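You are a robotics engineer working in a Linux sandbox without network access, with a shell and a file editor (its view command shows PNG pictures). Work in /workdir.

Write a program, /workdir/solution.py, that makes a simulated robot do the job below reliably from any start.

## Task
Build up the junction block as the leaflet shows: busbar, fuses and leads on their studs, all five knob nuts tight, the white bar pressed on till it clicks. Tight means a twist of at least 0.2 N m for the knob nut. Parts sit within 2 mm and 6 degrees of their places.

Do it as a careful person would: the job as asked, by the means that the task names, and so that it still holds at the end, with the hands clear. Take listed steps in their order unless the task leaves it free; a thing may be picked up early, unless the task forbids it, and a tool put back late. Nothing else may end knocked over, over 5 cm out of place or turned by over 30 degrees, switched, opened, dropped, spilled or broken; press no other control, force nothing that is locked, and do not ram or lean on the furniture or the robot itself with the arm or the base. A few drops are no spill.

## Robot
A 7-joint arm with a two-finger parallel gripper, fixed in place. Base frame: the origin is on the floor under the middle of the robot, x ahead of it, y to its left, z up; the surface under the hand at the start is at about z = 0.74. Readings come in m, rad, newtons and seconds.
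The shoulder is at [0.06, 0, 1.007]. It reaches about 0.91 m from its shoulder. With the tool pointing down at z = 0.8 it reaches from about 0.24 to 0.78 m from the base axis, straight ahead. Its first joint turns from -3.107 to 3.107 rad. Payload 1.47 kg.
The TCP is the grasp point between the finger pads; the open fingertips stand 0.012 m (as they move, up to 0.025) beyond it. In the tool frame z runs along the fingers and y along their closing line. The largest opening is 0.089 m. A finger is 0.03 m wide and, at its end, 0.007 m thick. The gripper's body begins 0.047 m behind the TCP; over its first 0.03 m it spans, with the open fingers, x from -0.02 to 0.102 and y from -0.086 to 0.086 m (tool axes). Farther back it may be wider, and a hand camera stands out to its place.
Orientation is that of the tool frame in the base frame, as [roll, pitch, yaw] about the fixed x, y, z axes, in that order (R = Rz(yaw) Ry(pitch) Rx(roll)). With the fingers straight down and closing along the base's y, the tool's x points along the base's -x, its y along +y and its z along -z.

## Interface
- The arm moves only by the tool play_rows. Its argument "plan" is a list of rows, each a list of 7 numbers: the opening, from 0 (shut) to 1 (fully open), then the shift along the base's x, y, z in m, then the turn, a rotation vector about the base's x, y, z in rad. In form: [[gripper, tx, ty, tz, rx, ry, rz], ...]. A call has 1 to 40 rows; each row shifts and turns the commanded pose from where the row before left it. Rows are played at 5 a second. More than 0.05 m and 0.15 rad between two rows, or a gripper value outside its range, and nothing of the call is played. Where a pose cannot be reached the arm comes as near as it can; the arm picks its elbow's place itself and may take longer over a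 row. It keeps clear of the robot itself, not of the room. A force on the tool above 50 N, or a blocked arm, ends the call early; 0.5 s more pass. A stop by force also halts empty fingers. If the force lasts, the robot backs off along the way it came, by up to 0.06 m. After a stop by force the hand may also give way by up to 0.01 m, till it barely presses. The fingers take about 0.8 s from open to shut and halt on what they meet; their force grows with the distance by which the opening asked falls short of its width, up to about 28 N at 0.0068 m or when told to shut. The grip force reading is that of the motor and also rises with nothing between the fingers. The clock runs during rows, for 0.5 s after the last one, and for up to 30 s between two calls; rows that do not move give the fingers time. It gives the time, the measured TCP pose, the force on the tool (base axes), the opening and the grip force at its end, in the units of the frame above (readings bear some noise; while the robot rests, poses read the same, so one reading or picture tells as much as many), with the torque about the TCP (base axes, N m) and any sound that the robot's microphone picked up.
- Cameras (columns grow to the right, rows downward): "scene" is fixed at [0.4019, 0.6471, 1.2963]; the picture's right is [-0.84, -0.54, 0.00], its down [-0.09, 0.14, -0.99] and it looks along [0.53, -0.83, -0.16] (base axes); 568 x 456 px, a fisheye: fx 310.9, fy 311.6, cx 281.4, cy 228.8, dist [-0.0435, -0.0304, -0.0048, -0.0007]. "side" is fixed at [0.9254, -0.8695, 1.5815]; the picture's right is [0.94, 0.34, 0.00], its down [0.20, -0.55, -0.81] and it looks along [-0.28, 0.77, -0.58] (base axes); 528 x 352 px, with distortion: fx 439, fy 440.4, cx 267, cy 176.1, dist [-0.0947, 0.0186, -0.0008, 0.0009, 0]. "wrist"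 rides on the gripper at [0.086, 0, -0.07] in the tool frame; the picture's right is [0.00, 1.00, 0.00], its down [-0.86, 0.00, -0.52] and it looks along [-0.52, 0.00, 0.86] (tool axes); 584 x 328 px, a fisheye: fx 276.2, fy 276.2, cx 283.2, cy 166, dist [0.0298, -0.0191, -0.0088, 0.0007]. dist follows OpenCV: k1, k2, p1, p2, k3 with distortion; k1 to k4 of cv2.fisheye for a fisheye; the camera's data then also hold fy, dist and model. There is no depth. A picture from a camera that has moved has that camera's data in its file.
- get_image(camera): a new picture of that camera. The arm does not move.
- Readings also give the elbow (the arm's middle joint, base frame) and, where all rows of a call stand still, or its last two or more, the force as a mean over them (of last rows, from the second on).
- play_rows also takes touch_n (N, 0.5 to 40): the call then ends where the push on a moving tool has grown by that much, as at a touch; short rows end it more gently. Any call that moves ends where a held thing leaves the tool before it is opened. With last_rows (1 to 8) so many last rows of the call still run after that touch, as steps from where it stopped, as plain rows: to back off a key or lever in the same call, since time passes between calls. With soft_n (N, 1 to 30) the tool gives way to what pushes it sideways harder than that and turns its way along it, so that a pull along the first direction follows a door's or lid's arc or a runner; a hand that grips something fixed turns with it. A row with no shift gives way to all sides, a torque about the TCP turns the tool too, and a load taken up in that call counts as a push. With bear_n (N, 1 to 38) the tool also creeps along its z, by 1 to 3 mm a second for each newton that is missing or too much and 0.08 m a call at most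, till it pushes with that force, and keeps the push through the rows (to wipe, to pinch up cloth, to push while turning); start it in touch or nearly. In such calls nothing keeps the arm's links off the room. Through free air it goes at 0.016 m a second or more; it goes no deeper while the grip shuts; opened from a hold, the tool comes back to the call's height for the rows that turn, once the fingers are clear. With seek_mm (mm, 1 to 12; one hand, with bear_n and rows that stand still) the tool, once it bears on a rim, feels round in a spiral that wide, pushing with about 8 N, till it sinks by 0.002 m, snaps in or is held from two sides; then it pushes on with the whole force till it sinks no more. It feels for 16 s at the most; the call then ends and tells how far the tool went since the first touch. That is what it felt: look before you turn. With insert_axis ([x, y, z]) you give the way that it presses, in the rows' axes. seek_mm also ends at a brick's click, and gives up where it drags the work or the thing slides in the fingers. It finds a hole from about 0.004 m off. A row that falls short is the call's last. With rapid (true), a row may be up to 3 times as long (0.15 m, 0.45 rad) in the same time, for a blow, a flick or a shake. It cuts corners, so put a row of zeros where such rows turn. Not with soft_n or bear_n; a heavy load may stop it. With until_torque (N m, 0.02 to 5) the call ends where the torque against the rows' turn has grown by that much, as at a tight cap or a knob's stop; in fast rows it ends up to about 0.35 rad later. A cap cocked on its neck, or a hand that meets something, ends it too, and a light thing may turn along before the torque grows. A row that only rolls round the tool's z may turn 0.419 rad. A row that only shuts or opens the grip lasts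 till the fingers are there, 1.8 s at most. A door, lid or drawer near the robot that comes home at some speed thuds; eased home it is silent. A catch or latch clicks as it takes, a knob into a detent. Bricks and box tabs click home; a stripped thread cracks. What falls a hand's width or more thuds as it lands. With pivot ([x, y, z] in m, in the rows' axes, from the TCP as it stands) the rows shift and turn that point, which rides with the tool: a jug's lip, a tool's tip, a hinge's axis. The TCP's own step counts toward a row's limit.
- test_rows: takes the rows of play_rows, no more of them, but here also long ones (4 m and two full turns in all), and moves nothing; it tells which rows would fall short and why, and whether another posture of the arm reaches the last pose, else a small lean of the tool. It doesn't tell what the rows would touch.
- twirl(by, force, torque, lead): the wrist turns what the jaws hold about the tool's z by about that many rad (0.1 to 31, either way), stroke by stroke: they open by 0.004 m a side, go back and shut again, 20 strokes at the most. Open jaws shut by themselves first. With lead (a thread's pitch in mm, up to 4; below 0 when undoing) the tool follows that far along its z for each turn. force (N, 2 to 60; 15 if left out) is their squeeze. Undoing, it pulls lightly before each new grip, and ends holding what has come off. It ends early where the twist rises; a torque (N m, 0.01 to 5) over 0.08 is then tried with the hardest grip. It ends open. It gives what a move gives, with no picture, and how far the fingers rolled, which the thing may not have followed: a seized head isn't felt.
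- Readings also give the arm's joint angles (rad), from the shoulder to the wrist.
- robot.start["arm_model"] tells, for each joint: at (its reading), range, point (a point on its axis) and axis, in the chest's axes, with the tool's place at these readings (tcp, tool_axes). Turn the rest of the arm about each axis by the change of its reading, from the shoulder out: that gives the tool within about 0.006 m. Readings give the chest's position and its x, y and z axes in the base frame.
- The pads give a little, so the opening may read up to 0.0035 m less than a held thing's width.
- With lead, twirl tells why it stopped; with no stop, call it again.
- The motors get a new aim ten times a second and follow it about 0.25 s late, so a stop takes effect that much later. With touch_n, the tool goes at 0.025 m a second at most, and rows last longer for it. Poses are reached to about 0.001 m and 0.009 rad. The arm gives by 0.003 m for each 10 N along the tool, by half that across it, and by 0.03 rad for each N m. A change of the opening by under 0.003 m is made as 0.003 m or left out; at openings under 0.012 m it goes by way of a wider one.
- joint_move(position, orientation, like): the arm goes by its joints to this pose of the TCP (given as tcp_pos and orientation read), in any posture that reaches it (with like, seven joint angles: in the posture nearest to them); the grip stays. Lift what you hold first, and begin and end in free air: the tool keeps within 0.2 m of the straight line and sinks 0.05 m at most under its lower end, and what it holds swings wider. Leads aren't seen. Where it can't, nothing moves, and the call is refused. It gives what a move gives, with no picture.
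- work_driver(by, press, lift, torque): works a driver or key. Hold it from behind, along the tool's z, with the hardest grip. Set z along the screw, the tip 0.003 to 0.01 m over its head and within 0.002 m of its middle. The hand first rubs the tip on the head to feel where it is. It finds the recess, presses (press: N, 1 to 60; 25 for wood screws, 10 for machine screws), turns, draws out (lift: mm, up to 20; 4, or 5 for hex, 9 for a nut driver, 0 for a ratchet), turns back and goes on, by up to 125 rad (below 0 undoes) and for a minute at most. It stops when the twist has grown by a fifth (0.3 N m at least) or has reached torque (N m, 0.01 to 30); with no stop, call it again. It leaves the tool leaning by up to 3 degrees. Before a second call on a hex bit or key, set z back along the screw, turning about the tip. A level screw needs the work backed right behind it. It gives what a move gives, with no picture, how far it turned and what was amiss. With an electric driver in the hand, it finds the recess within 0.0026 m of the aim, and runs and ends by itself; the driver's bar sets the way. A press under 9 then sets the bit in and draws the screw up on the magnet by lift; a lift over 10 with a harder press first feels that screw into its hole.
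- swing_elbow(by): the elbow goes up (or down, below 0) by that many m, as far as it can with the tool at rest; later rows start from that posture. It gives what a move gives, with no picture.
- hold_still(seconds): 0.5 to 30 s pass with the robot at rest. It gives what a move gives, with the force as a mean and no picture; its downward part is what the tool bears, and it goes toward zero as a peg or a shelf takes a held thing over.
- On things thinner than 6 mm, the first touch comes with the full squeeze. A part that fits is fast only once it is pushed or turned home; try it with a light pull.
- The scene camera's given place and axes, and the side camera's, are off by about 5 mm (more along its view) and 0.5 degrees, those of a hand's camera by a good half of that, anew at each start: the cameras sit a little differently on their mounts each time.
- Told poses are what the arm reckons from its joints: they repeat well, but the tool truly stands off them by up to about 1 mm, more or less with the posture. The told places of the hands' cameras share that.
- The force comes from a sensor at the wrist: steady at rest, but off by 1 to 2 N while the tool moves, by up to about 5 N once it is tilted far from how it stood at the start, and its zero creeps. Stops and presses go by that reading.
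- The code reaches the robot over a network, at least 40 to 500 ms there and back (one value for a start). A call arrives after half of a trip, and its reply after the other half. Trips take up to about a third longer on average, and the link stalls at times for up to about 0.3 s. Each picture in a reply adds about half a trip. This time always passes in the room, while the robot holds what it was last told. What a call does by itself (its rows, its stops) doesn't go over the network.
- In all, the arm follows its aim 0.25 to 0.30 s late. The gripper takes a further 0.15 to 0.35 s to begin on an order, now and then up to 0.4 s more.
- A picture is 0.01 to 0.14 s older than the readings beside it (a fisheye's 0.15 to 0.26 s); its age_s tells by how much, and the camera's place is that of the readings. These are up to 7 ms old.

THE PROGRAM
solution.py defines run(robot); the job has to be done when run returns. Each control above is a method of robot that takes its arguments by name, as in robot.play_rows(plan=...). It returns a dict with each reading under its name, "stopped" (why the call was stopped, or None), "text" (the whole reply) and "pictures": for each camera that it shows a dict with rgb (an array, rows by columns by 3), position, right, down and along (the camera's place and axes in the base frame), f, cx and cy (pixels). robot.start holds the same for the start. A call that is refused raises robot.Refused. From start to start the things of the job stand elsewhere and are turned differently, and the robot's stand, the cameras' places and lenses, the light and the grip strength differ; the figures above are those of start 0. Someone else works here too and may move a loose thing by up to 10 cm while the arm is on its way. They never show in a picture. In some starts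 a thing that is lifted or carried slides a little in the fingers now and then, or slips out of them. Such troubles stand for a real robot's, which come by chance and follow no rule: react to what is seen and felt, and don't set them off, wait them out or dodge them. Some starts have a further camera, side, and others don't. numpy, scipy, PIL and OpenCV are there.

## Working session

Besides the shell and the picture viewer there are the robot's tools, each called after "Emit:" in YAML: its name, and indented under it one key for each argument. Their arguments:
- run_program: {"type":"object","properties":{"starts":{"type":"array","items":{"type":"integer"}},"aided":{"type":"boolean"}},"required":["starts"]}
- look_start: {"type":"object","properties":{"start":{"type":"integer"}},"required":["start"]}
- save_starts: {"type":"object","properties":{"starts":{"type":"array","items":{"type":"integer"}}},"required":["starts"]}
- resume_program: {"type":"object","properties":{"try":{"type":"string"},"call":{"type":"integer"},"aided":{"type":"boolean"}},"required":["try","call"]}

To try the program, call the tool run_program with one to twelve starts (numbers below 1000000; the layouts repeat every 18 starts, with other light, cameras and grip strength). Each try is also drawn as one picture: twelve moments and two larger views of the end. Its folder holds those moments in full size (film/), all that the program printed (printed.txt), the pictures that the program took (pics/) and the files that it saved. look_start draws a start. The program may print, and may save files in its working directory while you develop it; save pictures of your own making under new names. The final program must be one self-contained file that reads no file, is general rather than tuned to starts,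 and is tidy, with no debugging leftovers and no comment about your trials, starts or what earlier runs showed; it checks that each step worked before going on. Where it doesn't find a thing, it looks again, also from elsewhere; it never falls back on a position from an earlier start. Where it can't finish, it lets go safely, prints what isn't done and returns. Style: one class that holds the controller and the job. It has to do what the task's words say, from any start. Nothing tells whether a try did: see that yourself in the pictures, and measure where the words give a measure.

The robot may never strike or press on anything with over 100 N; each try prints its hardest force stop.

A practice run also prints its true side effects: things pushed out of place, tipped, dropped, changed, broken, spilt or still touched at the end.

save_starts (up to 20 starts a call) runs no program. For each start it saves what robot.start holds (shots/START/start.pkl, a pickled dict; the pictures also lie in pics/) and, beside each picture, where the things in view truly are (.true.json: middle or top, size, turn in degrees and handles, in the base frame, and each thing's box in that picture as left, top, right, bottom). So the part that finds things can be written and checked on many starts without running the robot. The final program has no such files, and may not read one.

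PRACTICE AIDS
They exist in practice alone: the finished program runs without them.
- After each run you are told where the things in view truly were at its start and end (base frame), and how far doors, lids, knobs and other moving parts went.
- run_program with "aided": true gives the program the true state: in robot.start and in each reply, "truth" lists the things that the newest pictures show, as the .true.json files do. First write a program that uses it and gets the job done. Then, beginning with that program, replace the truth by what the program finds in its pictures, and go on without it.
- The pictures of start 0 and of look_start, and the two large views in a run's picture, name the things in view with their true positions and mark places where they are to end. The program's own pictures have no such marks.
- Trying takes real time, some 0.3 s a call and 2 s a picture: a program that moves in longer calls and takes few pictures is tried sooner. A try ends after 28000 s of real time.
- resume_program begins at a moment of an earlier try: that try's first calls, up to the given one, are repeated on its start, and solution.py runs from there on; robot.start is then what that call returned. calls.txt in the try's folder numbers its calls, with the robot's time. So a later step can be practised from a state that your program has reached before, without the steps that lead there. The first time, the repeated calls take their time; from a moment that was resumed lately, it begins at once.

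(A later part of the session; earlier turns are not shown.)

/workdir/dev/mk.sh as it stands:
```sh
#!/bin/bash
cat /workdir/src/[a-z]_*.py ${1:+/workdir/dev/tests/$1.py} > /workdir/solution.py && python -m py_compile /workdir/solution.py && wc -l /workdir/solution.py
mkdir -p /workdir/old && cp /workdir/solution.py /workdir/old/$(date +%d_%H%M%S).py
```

View /workdir/v/a.png

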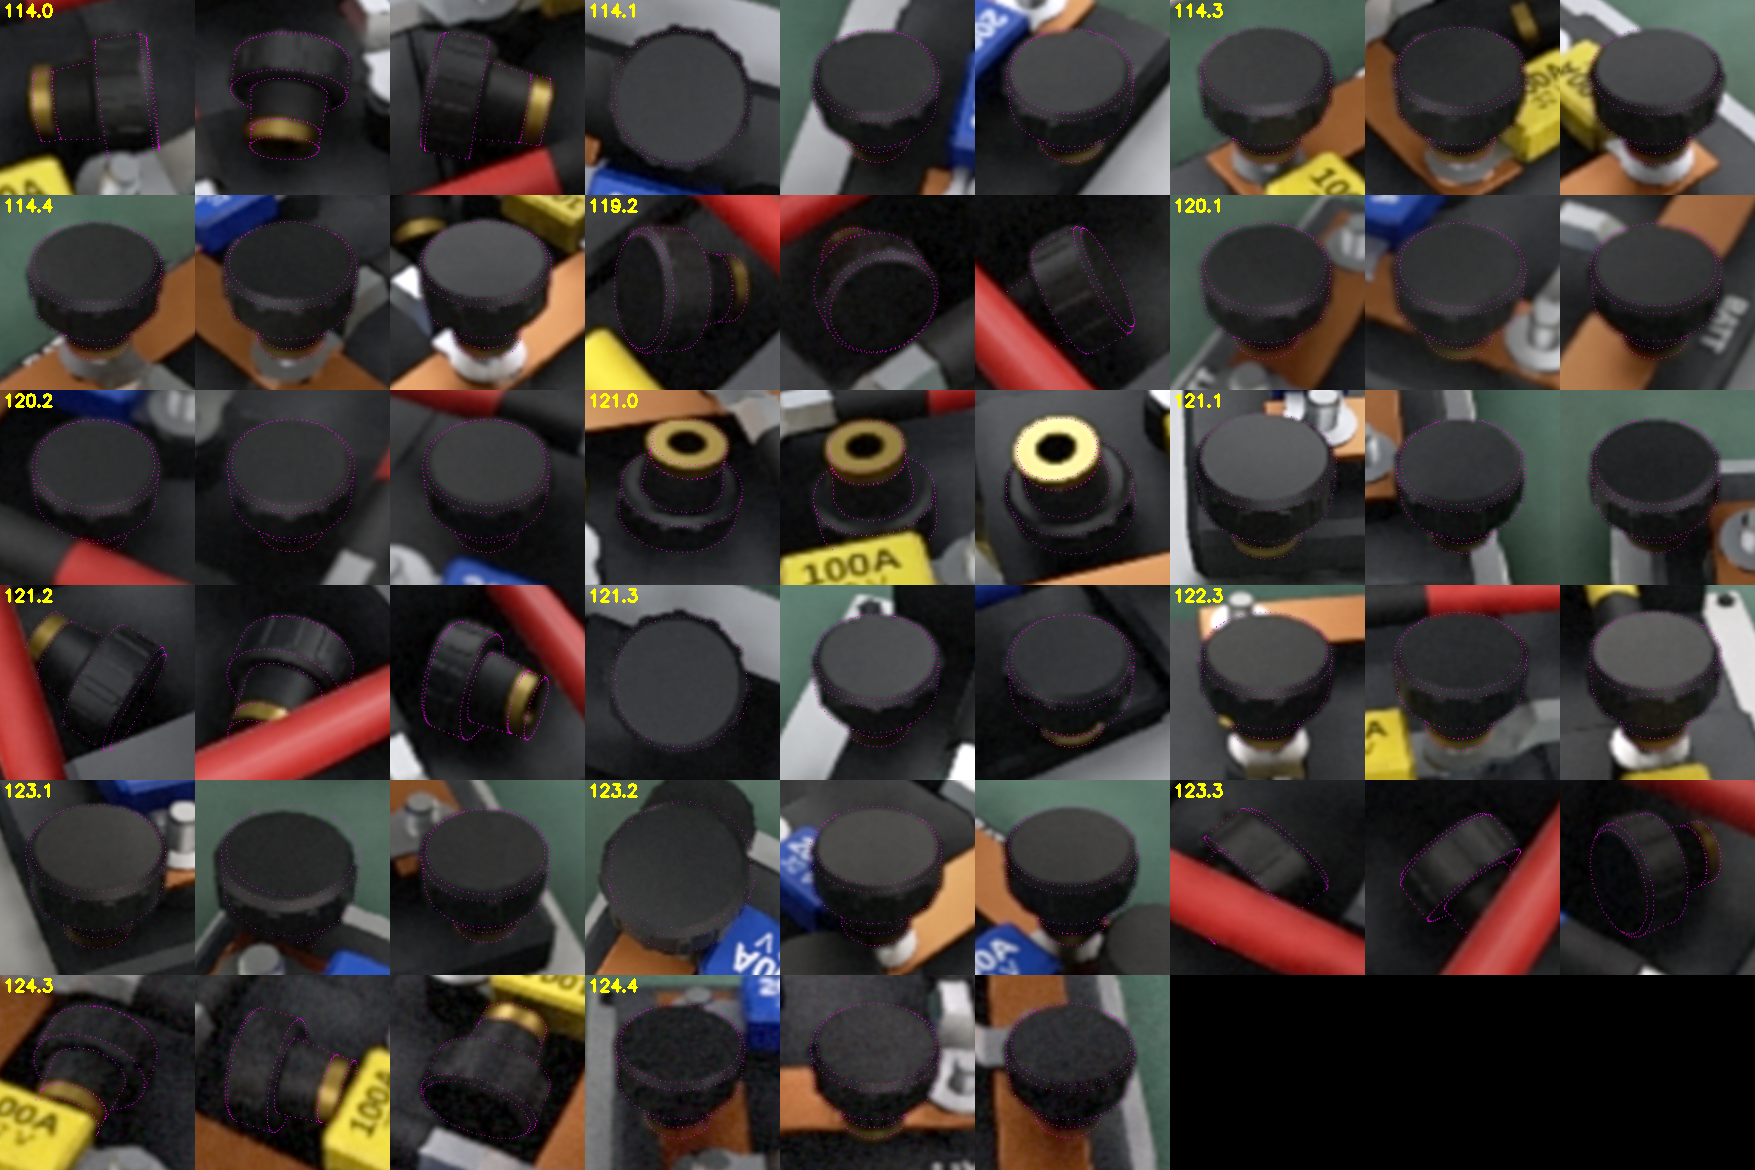

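```bash
cd /workdir; dev/mk.sh inject
```

```text
1701 /workdir/solution.py
```

Emit:
run_program:
  starts: [125,126,127,128,129,130,131,132,133,134,135,136]
  aided: true

```text
start 125: the program ran to its end; ended at 519 s after 295 calls; force stops 0; side effects: none; picture: runs/048_start125/film.png
truly, at the start (base frame, m): copper busbar middle [0.394, -0.402, 0.759], turned -136.0 degrees; yellow strip fuse middle [0.381, -0.087, 0.747], turned -32.0 degrees; blue strip fuse middle [0.294, -0.248, 0.747], turned -164.0 degrees; red battery lead middle [0.846, 0.165, 0.746], turned 40.0 degrees; yellow battery lead middle [0.657, -0.02, 0.746], turned 160.0 degrees; blue battery lead middle [0.473, -0.029, 0.746], turned -102.0 degrees; knob nut middle [0.272, -0.484, 0.754], turned -170.0 degrees; knob nut middle [0.213, -0.436, 0.754], turned -21.0 degrees; knob nut middle [0.371, -0.267, 0.754], turned 33.0 degrees; knob nut middle [0.608, -0.338, 0.754], turned 77.0 degrees; knob nut middle [0.532, -0.37, 0.754], turned -12.0 degrees; white clamp bar middle [0.827, -0.077, 0.747], turned 5.0 degrees; nut board middle [0.376, -0.383, 0.749], turned -136.0 degrees; green strip fuse middle [0.262, -0.304, 0.747], turned -135.0 degrees; leaflet middle [0.808, -0.39, 0.873], turned -131.0 degrees
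truly, at the end (base frame, m): copper busbar middle [0.597, -0.244, 0.781], turned 45.0 degrees; yellow strip fuse middle [0.619, -0.188, 0.787], turned -135.0 degrees; blue strip fuse middle [0.541, -0.266, 0.787], turned -135.0 degrees; red battery lead middle [0.846, 0.165, 0.746], turned 40.0 degrees; yellow battery lead middle [0.657, -0.02, 0.746], turned 160.0 degrees; blue battery lead middle [0.477, -0.123, 0.777], turned 81.0 degrees; knob nut middle [0.272, -0.484, 0.754], turned -170.0 degrees; knob nut middle [0.213, -0.436, 0.754], turned -21.0 degrees; knob nut middle [0.371, -0.267, 0.754], turned 33.0 degrees; knob nut middle [0.608, -0.338, 0.754], turned 77.0 degrees; knob nut middle [0.532, -0.37, 0.754], turned -12.0 degrees; white clamp bar middle [0.827, -0.077, 0.747], turned 5.0 degrees; nut board middle [0.376, -0.383, 0.749], turned -136.0 degrees; leaflet middle [0.808, -0.39, 0.873], turned -131.0 degrees; green strip fuse middle [0.262, -0.304, 0.747], turned -135.0 degrees
blue fuse: a move ended early (the held thing left the tool (practice))
blue lead: a move ended early (the held thing left the tool (practice))
blue lead: it was not found
Stopped: blue lead: it was not found. Not done: blue lead, yellow lead, red lead, nut, nut, nut, nut, nut, bar

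start 126: the program ran to its end; ended at 909 s after 434 calls; force stops 0; side effects: none; picture: runs/048_start126/film.png
truly, at the start (base frame, m): copper busbar middle [0.788, 0.08, 0.759], turned -38.0 degrees; yellow strip fuse middle [0.711, -0.123, 0.747], turned -3.0 degrees; blue strip fuse middle [0.608, -0.059, 0.747], turned -90.0 degrees; red battery lead middle [0.604, 0.411, 0.746], turned -133.0 degrees; yellow battery lead middle [0.508, 0.087, 0.746], turned 47.0 degrees; blue battery lead middle [0.371, 0.291, 0.746], turned 33.0 degrees; knob nut middle [0.539, 0.136, 0.754], turned 129.0 degrees; knob nut middle [0.808, -0.169, 0.754], turned 135.0 degrees; knob nut middle [0.802, 0.203, 0.754], turned 24.0 degrees; knob nut middle [0.643, 0.011, 0.754], turned -21.0 degrees; knob nut middle [0.669, 0.129, 0.754], turned 2.0 degrees; white clamp bar middle [0.464, 0.458, 0.747], turned -61.0 degrees
truly, at the end (base frame, m): copper busbar middle [0.634, 0.28, 0.781], turned -45.0 degrees; yellow strip fuse middle [0.576, 0.301, 0.787], turned -45.0 degrees; blue strip fuse middle [0.654, 0.223, 0.787], turned -45.0 degrees; red battery lead middle [0.604, 0.411, 0.746], turned -133.0 degrees; yellow battery lead middle [0.462, 0.172, 0.769], turned 123.0 degrees; blue battery lead middle [0.591, 0.161, 0.791], turned -45.0 degrees; knob nut middle [0.407, 0.387, 0.754], turned 126.0 degrees; knob nut middle [0.808, -0.169, 0.754], turned 135.0 degrees; knob nut middle [0.802, 0.203, 0.754], turned 24.0 degrees; knob nut middle [0.612, 0.008, 0.753], turned 108.0 degrees; knob nut middle [0.669, 0.129, 0.754], turned 2.0 degrees; white clamp bar middle [0.464, 0.458, 0.747], turned -61.0 degrees; leaflet middle [0.796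, 0.451, 0.873], turned -50.0 degrees; nut board middle [0.771, 0.059, 0.749], turned -38.0 degrees; green strip fuse middle [0.693, -0.056, 0.747], turned -45.0 degrees
blue fuse: a move ended early (stopped in row 5: the held thing left the tool; the commanded pose is now the measured one)
yellow fuse: a move ended early (the held thing left the tool (practice))
yellow fuse: it could not be gripped where it lay
yellow lead: a move ended early (stopped in row 5: the held thing left the tool; the commanded pose is now the measured one)
yellow lead: a move ended early (the held thing left the tool (practice))
yellow lead: it was not found
Stopped: yellow lead: it was not found. Not done: yellow lead, red lead, nut, nut, nut, nut, nut, bar

start 127: the program ran to its end; ended at 1728 s after 868 calls; force stops 0; side effects: none; picture: runs/048_start127/film.png
truly, at the start (base frame, m): copper busbar middle [0.345, -0.449, 0.759], turned -133.0 degrees; yellow strip fuse middle [0.378, -0.115, 0.747], turned 156.0 degrees; blue strip fuse middle [0.144, -0.429, 0.747], turned -85.0 degrees; red battery lead middle [0.839, -0.022, 0.746], turned -102.0 degrees; yellow battery lead middle [0.579, -0.04, 0.746], turned -152.0 degrees; blue battery lead middle [0.65, 0.091, 0.746], turned 69.0 degrees; knob nut middle [0.468, -0.445, 0.754], turned -177.0 degrees; knob nut middle [0.349, -0.268, 0.754], turned -134.0 degrees; knob nut middle [0.195, -0.27, 0.754], turned 169.0 degrees; knob nut middle [0.615, -0.331, 0.754], turned 172.0 degrees; knob nut middle [0.301, -0.19, 0.754], turned -67.0 degrees; white clamp bar middle [0.717, -0.195, 0.747], turned 71.0 degrees; green strip fuse middle [0.226, -0.339, 0.747], turned -135.0 degrees; nut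 board middle [0.326, -0.431, 0.749], turned -133.0 degrees
truly, at the end (base frame, m): copper busbar middle [0.563, -0.279, 0.781], turned 45.0 degrees; yellow strip fuse middle [0.583, -0.223, 0.787], turned 45.0 degrees; blue strip fuse middle [0.505, -0.3, 0.787], turned 45.0 degrees; red battery lead middle [0.5, -0.217, 0.789], turned -135.0 degrees; yellow battery lead middle [0.521, -0.16, 0.791], turned -135.0 degrees; blue battery lead middle [0.443, -0.237, 0.791], turned -135.0 degrees; knob nut middle [0.601, -0.241, 0.798], turned -99.0 degrees; knob nut middle [0.562, -0.279, 0.8], turned 80.0 degrees; knob nut middle [0.565, -0.205, 0.801], turned 150.0 degrees; knob nut middle [0.488, -0.282, 0.801], turned -12.0 degrees; knob nut middle [0.524, -0.318, 0.798], turned -104.0 degrees; white clamp bar middle [0.467, -0.184, 0.806], turned 45.0 degrees; green strip fuse middle [0.226, -0.339, 0.747], turned -135.0 degrees; nut board middle [0.326, -0.431, 0.749], turned -133.0 degrees; leaflet middle [0.752, -0.438, 0.873], turned -143.0 degrees
yellow fuse: a move ended early (the held thing left the tool (practice))
yellow fuse: it could not be gripped where it lay
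red lead: a move ended early (the held thing left the tool (practice))
nut: a move ended early (the held thing left the tool (practice))
nut: a move ended early (the held thing left the tool (practice))
nut: a move ended early (the held thing left the tool (practice))
nut: a move ended early (the held thing left the tool (practice))
The junction block is built up.

start 128: the program ran to its end; ended at 1627 s after 730 calls; force stops 0; side effects: none; picture: runs/048_start128/film.png
truly, at the start (base frame, m): copper busbar middle [0.405, -0.523, 0.759], turned -141.0 degrees; yellow strip fuse middle [0.192, -0.591, 0.747], turned -2.0 degrees; blue strip fuse middle [0.49, -0.06, 0.747], turned -33.0 degrees; red battery lead middle [0.841, 0.111, 0.746], turned -16.0 degrees; yellow battery lead middle [0.705, -0.037, 0.746], turned -178.0 degrees; blue battery lead middle [0.647, -0.319, 0.746], turned -48.0 degrees; knob nut middle [0.48, -0.376, 0.754], turned 12.0 degrees; knob nut middle [0.298, -0.289, 0.754], turned 38.0 degrees; knob nut middle [0.198, -0.377, 0.754], turned 106.0 degrees; knob nut middle [0.324, -0.138, 0.754], turned 140.0 degrees; knob nut middle [0.428, -0.413, 0.762], turned -85.0 degrees; white clamp bar middle [0.861, -0.165, 0.747], turned 164.0 degrees
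truly, at the end (base frame, m): copper busbar middle [0.562, -0.28, 0.781], turned 45.0 degrees; yellow strip fuse middle [0.584, -0.223, 0.787], turned 45.0 degrees; blue strip fuse middle [0.506, -0.301, 0.787], turned -135.0 degrees; red battery lead middle [0.5, -0.217, 0.789], turned -135.0 degrees; yellow battery lead middle [0.521, -0.16, 0.791], turned -135.0 degrees; blue battery lead middle [0.443, -0.238, 0.791], turned -135.0 degrees; knob nut middle [0.601, -0.241, 0.798], turned 92.0 degrees; knob nut middle [0.524, -0.318, 0.798], turned 110.0 degrees; knob nut middle [0.488, -0.282, 0.801], turned -138.0 degrees; knob nut middle [0.565, -0.205, 0.801], turned -66.0 degrees; knob nut middle [0.562, -0.279, 0.8], turned 19.0 degrees; white clamp bar middle [0.467, -0.184, 0.806], turned 45.0 degrees; green strip fuse middle [0.226, -0.339, 0.747], turned -135.0 degrees; nut board middle [0.389, -0.502, 0.749], turned -141.0 degrees; leaflet middle [0.734, -0.445, 0.873], turned -131.0 degrees
blue fuse: a move ended early (the held thing left the tool (practice))
blue lead: a move ended early (stopped in row 7: the held thing left the tool; the commanded pose is now the measured one)
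blue lead: a move ended early (the held thing left the tool (practice))
nut: a move ended early (the held thing left the tool (practice))
The junction block is built up.

start 129: the program ran to its end; ended at 1549 s after 804 calls; force stops 0; side effects: none; picture: runs/048_start129/film.png
truly, at the start (base frame, m): copper busbar middle [0.345, -0.664, 0.759], turned -162.0 degrees; yellow strip fuse middle [0.322, -0.462, 0.747], turned 144.0 degrees; blue strip fuse middle [0.377, -0.402, 0.747], turned -166.0 degrees; red battery lead middle [0.566, -0.173, 0.746], turned -89.0 degrees; yellow battery lead middle [0.704, -0.25, 0.746], turned -47.0 degrees; blue battery lead middle [0.716, -0.074, 0.746], turned -55.0 degrees; knob nut middle [0.428, -0.261, 0.754], turned -175.0 degrees; knob nut middle [0.4, -0.343, 0.754], turned -133.0 degrees; knob nut middle [0.13, -0.577, 0.754], turned 25.0 degrees; knob nut middle [0.408, -0.482, 0.754], turned 106.0 degrees; knob nut middle [0.658, -0.5, 0.754], turned 56.0 degrees; white clamp bar middle [0.778, -0.351, 0.747], turned -127.0 degrees; green strip fuse middle [0.262, -0.516, 0.747], turned -135.0 degrees
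truly, at the end (base frame, m): copper busbar middle [0.599, -0.456, 0.781], turned -135.0 degrees; yellow strip fuse middle [0.618, -0.399, 0.787], turned -135.0 degrees; blue strip fuse middle [0.542, -0.477, 0.787], turned -135.0 degrees; red battery lead middle [0.536, -0.393, 0.789], turned -135.0 degrees; yellow battery lead middle [0.556, -0.338, 0.791], turned -135.0 degrees; blue battery lead middle [0.479, -0.414, 0.791], turned -135.0 degrees; knob nut middle [0.559, -0.495, 0.798], turned -23.0 degrees; knob nut middle [0.598, -0.456, 0.8], turned -88.0 degrees; knob nut middle [0.523, -0.459, 0.801], turned 42.0 degrees; knob nut middle [0.637, -0.417, 0.798], turned -149.0 degrees; knob nut middle [0.601, -0.381, 0.801], turned -119.0 degrees; white clamp bar middle [0.502, -0.361, 0.806], turned 45.0 degrees; green strip fuse middle [0.262, -0.516, 0.747], turned -135.0 degrees; nut board middle [0.337, -0.639, 0.749], turned -162.0 degrees; leaflet middle [0.812, -0.562, 0.873], turned -129.0 degrees
busbar: it could not be gripped where it lay
yellow lead: it is no longer where it was
nut: a move ended early (the held thing left the tool (practice))
nut: a move ended early (stopped in row 9: the held thing left the tool; the commanded pose is now the measured one)
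nut: a move ended early (the held thing left the tool (practice))
The junction block is built up.

start 130: the program ran to its end; ended at 1712 s after 860 calls; force stops 0; side effects: none; picture: runs/048_start130/film.png
truly, at the start (base frame, m): copper busbar middle [0.367, -0.551, 0.759], turned -135.0 degrees; yellow strip fuse middle [0.236, -0.355, 0.747], turned 112.0 degrees; blue strip fuse middle [0.319, -0.28, 0.747], turned 53.0 degrees; red battery lead middle [0.608, -0.158, 0.746], turned -129.0 degrees; yellow battery lead middle [0.718, -0.119, 0.746], turned 66.0 degrees; blue battery lead middle [0.765, 0.022, 0.746], turned -111.0 degrees; knob nut middle [0.65, -0.467, 0.754], turned -134.0 degrees; knob nut middle [0.547, -0.503, 0.754], turned -158.0 degrees; knob nut middle [0.274, -0.67, 0.754], turned -169.0 degrees; knob nut middle [0.318, -0.372, 0.754], turned -141.0 degrees; knob nut middle [0.481, -0.519, 0.754], turned -79.0 degrees; white clamp bar middle [0.815, -0.258, 0.747], turned -130.0 degrees; green strip fuse middle [0.262, -0.445, 0.747], turned -135.0 degrees; nut board middle [0.348, -0.532, 0.749], turned -135.0 degrees
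truly, at the end (base frame, m): copper busbar middle [0.598, -0.386, 0.781], turned 45.0 degrees; yellow strip fuse middle [0.619, -0.328, 0.787], turned 45.0 degrees; blue strip fuse middle [0.541, -0.407, 0.787], turned 45.0 degrees; red battery lead middle [0.535, -0.323, 0.789], turned -135.0 degrees; yellow battery lead middle [0.557, -0.267, 0.791], turned -135.0 degrees; blue battery lead middle [0.478, -0.344, 0.791], turned -135.0 degrees; knob nut middle [0.523, -0.389, 0.801], turned 124.0 degrees; knob nut middle [0.637, -0.347, 0.798], turned -118.0 degrees; knob nut middle [0.601, -0.311, 0.801], turned 40.0 degrees; knob nut middle [0.559, -0.424, 0.798], turned 155.0 degrees; knob nut middle [0.598, -0.386, 0.8], turned 7.0 degrees; white clamp bar middle [0.502, -0.29, 0.806], turned 45.0 degrees; green strip fuse middle [0.262, -0.445, 0.747], turned -135.0 degrees; nut board middle [0.348, -0.532, 0.749], turned -135.0 degrees; leaflet middle [0.73, -0.561, 0.873], turned -141.0 degrees
busbar: a move ended early (the held thing left the tool (practice))
yellow lead: a move ended early (the held thing left the tool (practice))
nut: a move ended early (the held thing left the tool (practice))
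nut: a move ended early (stopped in row 21: the held thing left the tool; the commanded pose is now the measured one)
bar: it did not click, so it is taken to lie upside down
The junction block is built up.

start 131: the program ran to its end; ended at 2188 s after 891 calls; force stops 1, the hardest at 50 N; side effects: none; picture: runs/048_start131/film.png
truly, at the start (base frame, m): copper busbar middle [0.723, -0.162, 0.759], turned -71.0 degrees; yellow strip fuse middle [0.591, -0.25, 0.747], turned 176.0 degrees; blue strip fuse middle [0.487, -0.041, 0.747], turned -145.0 degrees; red battery lead middle [0.664, 0.405, 0.746], turned -97.0 degrees; yellow battery lead middle [0.525, 0.272, 0.746], turned 127.0 degrees; blue battery lead middle [0.559, 0.594, 0.746], turned 71.0 degrees; knob nut middle [0.712, 0.002, 0.754], turned 75.0 degrees; knob nut middle [0.587, -0.182, 0.753], turned 110.0 degrees; knob nut middle [0.717, -0.03, 0.754], turned 173.0 degrees; knob nut middle [0.489, 0.175, 0.754], turned -5.0 degrees; knob nut middle [0.595, -0.321, 0.754], turned 12.0 degrees; white clamp bar middle [0.728, 0.545, 0.747], turned 52.0 degrees
truly, at the end (base frame, m): copper busbar middle [0.746, 0.149, 0.781], turned 90.0 degrees; yellow strip fuse middle [0.72, 0.205, 0.787], turned 90.0 degrees; blue strip fuse middle [0.721, 0.095, 0.787], turned -90.0 degrees; red battery lead middle [0.657, 0.15, 0.789], turned -90.0 degrees; yellow battery lead middle [0.632, 0.204, 0.791], turned -90.0 degrees; blue battery lead middle [0.632, 0.095, 0.791], turned -90.0 degrees; knob nut middle [0.695, 0.205, 0.801], turned 28.0 degrees; knob nut middle [0.745, 0.095, 0.798], turned -43.0 degrees; knob nut middle [0.745, 0.205, 0.798],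 turned -100.0 degrees; knob nut middle [0.745, 0.15, 0.8], turned 44.0 degrees; knob nut middle [0.695, 0.095, 0.801], turned 119.0 degrees; white clamp bar middle [0.61, 0.15, 0.806], turned -90.0 degrees; green strip fuse middle [0.55, -0.13, 0.747], turned -90.0 degrees; leaflet middle [0.953, 0.155, 0.873], turned -101.0 degrees; nut board middle [0.698, -0.171, 0.749], turned -71.0 degrees
busbar: a move ended early (the held thing left the tool (practice))
busbar: a move ended early (the held thing left the tool (practice))
busbar: the jaws did not close on it
blue fuse: a move ended early (the held thing left the tool (practice))
blue lead: a move ended early (the held thing left the tool (practice))
blue lead: a move ended early (the held thing left the tool (practice))
nut: a move ended early (the held thing left the tool (practice))
The junction block is built up.

start 132: the program ran to its end; ended at 590 s after 275 calls; force stops 0; side effects: none; picture: runs/048_start132/film.png
truly, at the start (base frame, m): copper busbar middle [0.546, -0.252, 0.759], turned -96.0 degrees; yellow strip fuse middle [0.354, -0.177, 0.747], turned 79.0 degrees; blue strip fuse middle [0.461, -0.51, 0.747], turned 42.0 degrees; red battery lead middle [0.498, 0.44, 0.746], turned 98.0 degrees; yellow battery lead middle [0.406, 0.155, 0.746], turned 154.0 degrees; blue battery lead middle [0.463, 0.335, 0.746], turned 84.0 degrees; knob nut middle [0.629, -0.16, 0.754], turned -132.0 degrees; knob nut middle [0.653, -0.064, 0.754], turned 130.0 degrees; knob nut middle [0.306, -0.362, 0.754], turned -172.0 degrees; knob nut middle [0.653, -0.26, 0.754], turned 81.0 degrees; knob nut middle [0.368, -0.088, 0.754], turned -73.0 degrees; white clamp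 bar middle [0.654, 0.169, 0.747], turned 85.0 degrees; green strip fuse middle [0.4, -0.28, 0.747], turned -90.0 degrees; nut board middle [0.52, -0.249, 0.749], turned -96.0 degrees
truly, at the end (base frame, m): copper busbar middle [0.586, -0.063, 0.78], turned 129.0 degrees; yellow strip fuse middle [0.354, -0.177, 0.747], turned 79.0 degrees; blue strip fuse middle [0.461, -0.51, 0.747], turned 42.0 degrees; red battery lead middle [0.498, 0.44, 0.746], turned 98.0 degrees; yellow battery lead middle [0.406, 0.155, 0.746], turned 154.0 degrees; blue battery lead middle [0.463, 0.335, 0.746], turned 84.0 degrees; knob nut middle [0.629, -0.16, 0.754], turned -132.0 degrees; knob nut middle [0.653, -0.064, 0.754], turned 130.0 degrees; knob nut middle [0.306, -0.362, 0.754], turned -172.0 degrees; knob nut middle [0.653, -0.26, 0.754], turned 81.0 degrees; knob nut middle [0.368, -0.088, 0.754], turned -73.0 degrees; white clamp bar middle [0.654, 0.169, 0.747], turned 85.0 degrees; leaflet middle [0.804, -0.018, 0.873], turned -85.0 degrees; nut board middle [0.52, -0.249, 0.749], turned -96.0 degrees; green strip fuse middle [0.4, -0.28, 0.747], turned -90.0 degrees
busbar: a move ended early (the held thing left the tool (practice))
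busbar: the jaws did not close on it
busbar: it was not found
Stopped: busbar: it was not found. Not done: busbar, blue fuse, yellow fuse, blue lead, yellow lead, red lead, nut, nut, nut, nut, nut, bar

start 133: the program ran to its end; ended at 1627 s after 891 calls; force stops 0; side effects: none; picture: runs/048_start133/film.png
truly, at the start (base frame, m): copper busbar middle [0.367, -0.48, 0.759], turned -135.0 degrees; yellow strip fuse middle [0.253, -0.621, 0.747], turned -51.0 degrees; blue strip fuse middle [0.528, -0.463, 0.747], turned 6.0 degrees; red battery lead middle [0.852, 0.013, 0.746], turned -155.0 degrees; yellow battery lead middle [0.463, -0.068, 0.746], turned 123.0 degrees; blue battery lead middle [0.796, -0.24, 0.746], turned -60.0 degrees; knob nut middle [0.175, -0.421, 0.754], turned -44.0 degrees; knob nut middle [0.284, -0.304, 0.754], turned 166.0 degrees; knob nut middle [0.235, -0.571, 0.754], turned -98.0 degrees; knob nut middle [0.371, -0.248, 0.754], turned -73.0 degrees; knob nut middle [0.431, -0.351, 0.754], turned 15.0 degrees; white clamp bar middle [0.654, -0.094, 0.747], turned 148.0 degrees; green strip fuse middle [0.262, -0.375, 0.747], turned -135.0 degrees; nut board middle [0.348, -0.461, 0.749], turned -135.0 degrees
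truly, at the end (base frame, m): copper busbar middle [0.597, -0.315, 0.781], turned 45.0 degrees; yellow strip fuse middle [0.619, -0.258, 0.787], turned 45.0 degrees; blue strip fuse middle [0.541, -0.335, 0.787], turned 45.0 degrees; red battery lead middle [0.536, -0.253, 0.789], turned -135.0 degrees; yellow battery lead middle [0.557, -0.196, 0.791], turned -135.0 degrees; blue battery lead middle [0.479, -0.274, 0.791], turned -135.0 degrees; knob nut middle [0.473, -0.305, 0.775], turned 51.0 degrees; knob nut middle [0.559, -0.354, 0.798], turned -95.0 degrees; knob nut middle [0.601, -0.24, 0.801], turned -39.0 degrees; knob nut middle [0.598, -0.315, 0.8], turned -9.0 degrees; knob nut middle [0.637, -0.276, 0.798], turned 116.0 degrees; white clamp bar middle [0.648, -0.101, 0.747], turned 142.0 degrees; leaflet middle [0.831, -0.432, 0.873], turned -137.0 degrees; nut board middle [0.348, -0.461, 0.749], turned -135.0 degrees; green strip fuse middle [0.262, -0.375, 0.747], turned -135.0 degrees
busbar: a move ended early (the held thing left the tool (practice))
busbar: a move ended early (the held thing left the tool (practice))
yellow fuse: a move ended early (the held thing left the tool (practice))
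red lead: a move ended early (stopped in row 5: the held thing left the tool; the commanded pose is now the measured one)
nut: a move ended early (the held thing left the tool (practice))
nut: a move ended early (the held thing left the tool (practice))
nut: it was not found
nut: a move ended early (stopped in row 5: the held thing left the tool; the commanded pose is now the measured one)
Stopped: nut: it was not found. Not done: nut, bar

start 134: the program ran to its end; ended at 2653 s after 1329 calls; force stops 0; side effects: none; picture: runs/048_start134/film.png
truly, at the start (base frame, m): copper busbar middle [0.405, -0.444, 0.759], turned -141.0 degrees; yellow strip fuse middle [0.261, -0.586, 0.747], turned -35.0 degrees; blue strip fuse middle [0.497, -0.522, 0.747], turned 146.0 degrees; red battery lead middle [0.78, 0.139, 0.746], turned 74.0 degrees; yellow battery lead middle [0.616, 0.027, 0.746], turned -174.0 degrees; blue battery lead middle [0.727, -0.083, 0.746], turned 65.0 degrees; knob nut middle [0.682, -0.185, 0.762], turned -106.0 degrees; knob nut middle [0.229, -0.422, 0.754], turned 165.0 degrees; knob nut middle [0.506, -0.09, 0.754], turned 93.0 degrees; knob nut middle [0.473, -0.346, 0.757], turned 12.0 degrees; knob nut middle [0.695, -0.343, 0.754], turned -119.0 degrees; white clamp bar middle [0.785, -0.219, 0.747], turned -117.0 degrees
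truly, at the end (base frame, m): copper busbar middle [0.633, -0.28, 0.781], turned -135.0 degrees; yellow strip fuse middle [0.654, -0.223, 0.787], turned 45.0 degrees; blue strip fuse middle [0.576, -0.3, 0.787], turned -135.0 degrees; red battery lead middle [0.57, -0.217, 0.789], turned -135.0 degrees; yellow battery lead middle [0.592, -0.16, 0.791], turned -135.0 degrees; blue battery lead middle [0.514, -0.237, 0.791], turned -135.0 degrees; knob nut middle [0.633, -0.279, 0.8], turned 102.0 degrees; knob nut middle [0.594, -0.318, 0.798], turned -105.0 degrees; knob nut middle [0.672, -0.241, 0.798], turned -164.0 degrees; knob nut middle [0.636, -0.205, 0.801], turned 156.0 degrees; knob nut middle [0.558, -0.282, 0.801], turned 129.0 degrees; white clamp bar middle [0.537, -0.184, 0.806], turned -135.0 degrees; nut board middle [0.388, -0.423, 0.749], turned -141.0 degrees; green strip fuse middle [0.297, -0.339, 0.747], turned -135.0 degrees; leaflet middle [0.77, -0.464, 0.873], turned -138.0 degrees
blue fuse: a move ended early (the held thing left the tool (practice))
blue lead: a move ended early (the held thing left the tool (practice))
blue lead: a move ended early (the held thing left the tool (practice))
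blue lead: a move ended early (the held thing left the tool (practice))
yellow lead: a move ended early (the held thing left the tool (practice))
yellow lead: a move ended early (the held thing left the tool (practice))
nut: a move ended early (the held thing left the tool (practice))
nut: a move ended early (the held thing left the tool (practice))
nut: a move ended early (the held thing left the tool (practice))
nut: a move ended early (the held thing left the tool (practice))
nut: a move ended early (the held thing left the tool (practice))
nut: it was not found
The junction block is built up.

start 135: the program ran to its end; ended at 847 s after 503 calls; force stops 0; side effects: none; picture: runs/048_start135/film.png
truly, at the start (base frame, m): copper busbar middle [0.359, -0.475, 0.759], turned -125.0 degrees; yellow strip fuse middle [0.42, -0.126, 0.747], turned -32.0 degrees; blue strip fuse middle [0.451, -0.532, 0.747], turned 92.0 degrees; red battery lead middle [0.675, -0.059, 0.746], turned -166.0 degrees; yellow battery lead middle [0.485, -0.139, 0.746], turned -53.0 degrees; blue battery lead middle [0.771, 0.076, 0.746], turned 14.0 degrees; knob nut middle [0.23, -0.416, 0.754], turned 98.0 degrees; knob nut middle [0.511, -0.442, 0.754], turned 136.0 degrees; knob nut middle [0.149, -0.376, 0.754], turned -86.0 degrees; knob nut middle [0.386, -0.27, 0.754], turned 94.0 degrees; knob nut middle [0.562, -0.422, 0.754], turned 150.0 degrees; white clamp bar middle [0.754, -0.154, 0.747], turned -140.0 degrees; green strip fuse middle [0.262, -0.375, 0.747], turned -135.0 degrees; nut board middle [0.338, -0.46, 0.749], turned -125.0 degrees
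truly, at the end (base frame, m): copper busbar middle [0.359, -0.475, 0.759], turned -125.0 degrees; yellow strip fuse middle [0.42, -0.126, 0.747], turned -32.0 degrees; blue strip fuse middle [0.451, -0.532, 0.747], turned 92.0 degrees; red battery lead middle [0.675, -0.059, 0.746], turned -166.0 degrees; yellow battery lead middle [0.538, -0.056, 0.746], turned 141.0 degrees; blue battery lead middle [0.771, 0.076, 0.746], turned 14.0 degrees; knob nut middle [0.23, -0.416, 0.754], turned 98.0 degrees; knob nut middle [0.511, -0.442, 0.754], turned 136.0 degrees; knob nut middle [0.149, -0.376, 0.754], turned -86.0 degrees; knob nut middle [0.386, -0.27, 0.754], turned 94.0 degrees; knob nut middle [0.562, -0.422, 0.754], turned 150.0 degrees; white clamp bar middle [0.754, -0.154, 0.747], turned -140.0 degrees; nut board middle [0.338, -0.46, 0.749], turned -125.0 degrees; green strip fuse middle [0.262, -0.375, 0.747], turned -135.0 degrees; leaflet middle [0.745, -0.476, 0.873], turned -128.0 degrees; tape roll middle [0.502, -0.827, 0.749], turned -135.0 degrees
busbar: a move ended early (the held thing left the tool (practice))
busbar: it was not found
busbar: it was not found
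busbar: it was not found
busbar: it was not found
busbar: it was not found
Stopped: busbar: it was not found. Not done: busbar, blue fuse, yellow fuse, blue lead, yellow lead, red lead, nut, nut, nut, nut, nut, bar

start 136: the program ran to its end; ended at 1930 s after 1134 calls; force stops 0; side effects: none; picture: runs/048_start136/film.png
truly, at the start (base frame, m): copper busbar middle [0.423, -0.516, 0.759], turned -130.0 degrees; yellow strip fuse middle [0.152, -0.486, 0.747], turned 129.0 degrees; blue strip fuse middle [0.353, -0.232, 0.747], turned 49.0 degrees; red battery lead middle [0.537, -0.046, 0.746], turned -24.0 degrees; yellow battery lead middle [0.841, 0.058, 0.746], turned 44.0 degrees; blue battery lead middle [0.756, -0.052, 0.746], turned 48.0 degrees; knob nut middle [0.401, -0.347, 0.754], turned -157.0 degrees; knob nut middle [0.213, -0.411, 0.754], turned 58.0 degrees; knob nut middle [0.171, -0.553, 0.754], turned 43.0 degrees; knob nut middle [0.405, -0.472, 0.762], turned 154.0 degrees; knob nut middle [0.338, -0.361, 0.754], turned -107.0 degrees; white clamp bar middle [0.885, -0.158, 0.747], turned -106.0 degrees; green strip fuse middle [0.262, -0.375, 0.747], turned -135.0 degrees
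truly, at the end (base frame, m): copper busbar middle [0.598, -0.315, 0.781], turned 45.0 degrees; yellow strip fuse middle [0.618, -0.258, 0.787], turned -135.0 degrees; blue strip fuse middle [0.541, -0.336, 0.787], turned 45.0 degrees; red battery lead middle [0.535, -0.252, 0.789], turned -134.0 degrees; yellow battery lead middle [0.555, -0.195, 0.791], turned -135.0 degrees; blue battery lead middle [0.478, -0.273, 0.791], turned -135.0 degrees; knob nut middle [0.637, -0.276, 0.798], turned -57.0 degrees; knob nut middle [0.601, -0.24, 0.801], turned -91.0 degrees; knob nut middle [0.559, -0.354, 0.798], turned -95.0 degrees; knob nut middle [0.523, -0.318, 0.801], turned 156.0 degrees; knob nut middle [0.598, -0.315, 0.8], turned -10.0 degrees; white clamp bar middle [0.502, -0.219, 0.806], turned -135.0 degrees; green strip fuse middle [0.262, -0.375, 0.747], turned -135.0 degrees; nut board middle [0.402, -0.5, 0.749], turned -130.0 degrees; leaflet middle [0.79, -0.492, 0.873], turned -134.0 degrees
blue fuse: a move ended early (the held thing left the tool (practice))
nut: a move ended early (the held thing left the tool (practice))
nut: a move ended early (the held thing left the tool (practice))
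nut: a move ended early (the held thing left the tool (practice))
nut: a move ended early (the held thing left the tool (practice))
nut: a move ended early (the held thing left the tool (practice))
nut: a move ended early (the held thing left the tool (practice))
nut: a move ended early (the held thing left the tool (practice))
nut: a move ended early (the held thing left the tool (practice))
bar: a move ended early (the held thing left the tool (practice))
The junction block is built up.
```

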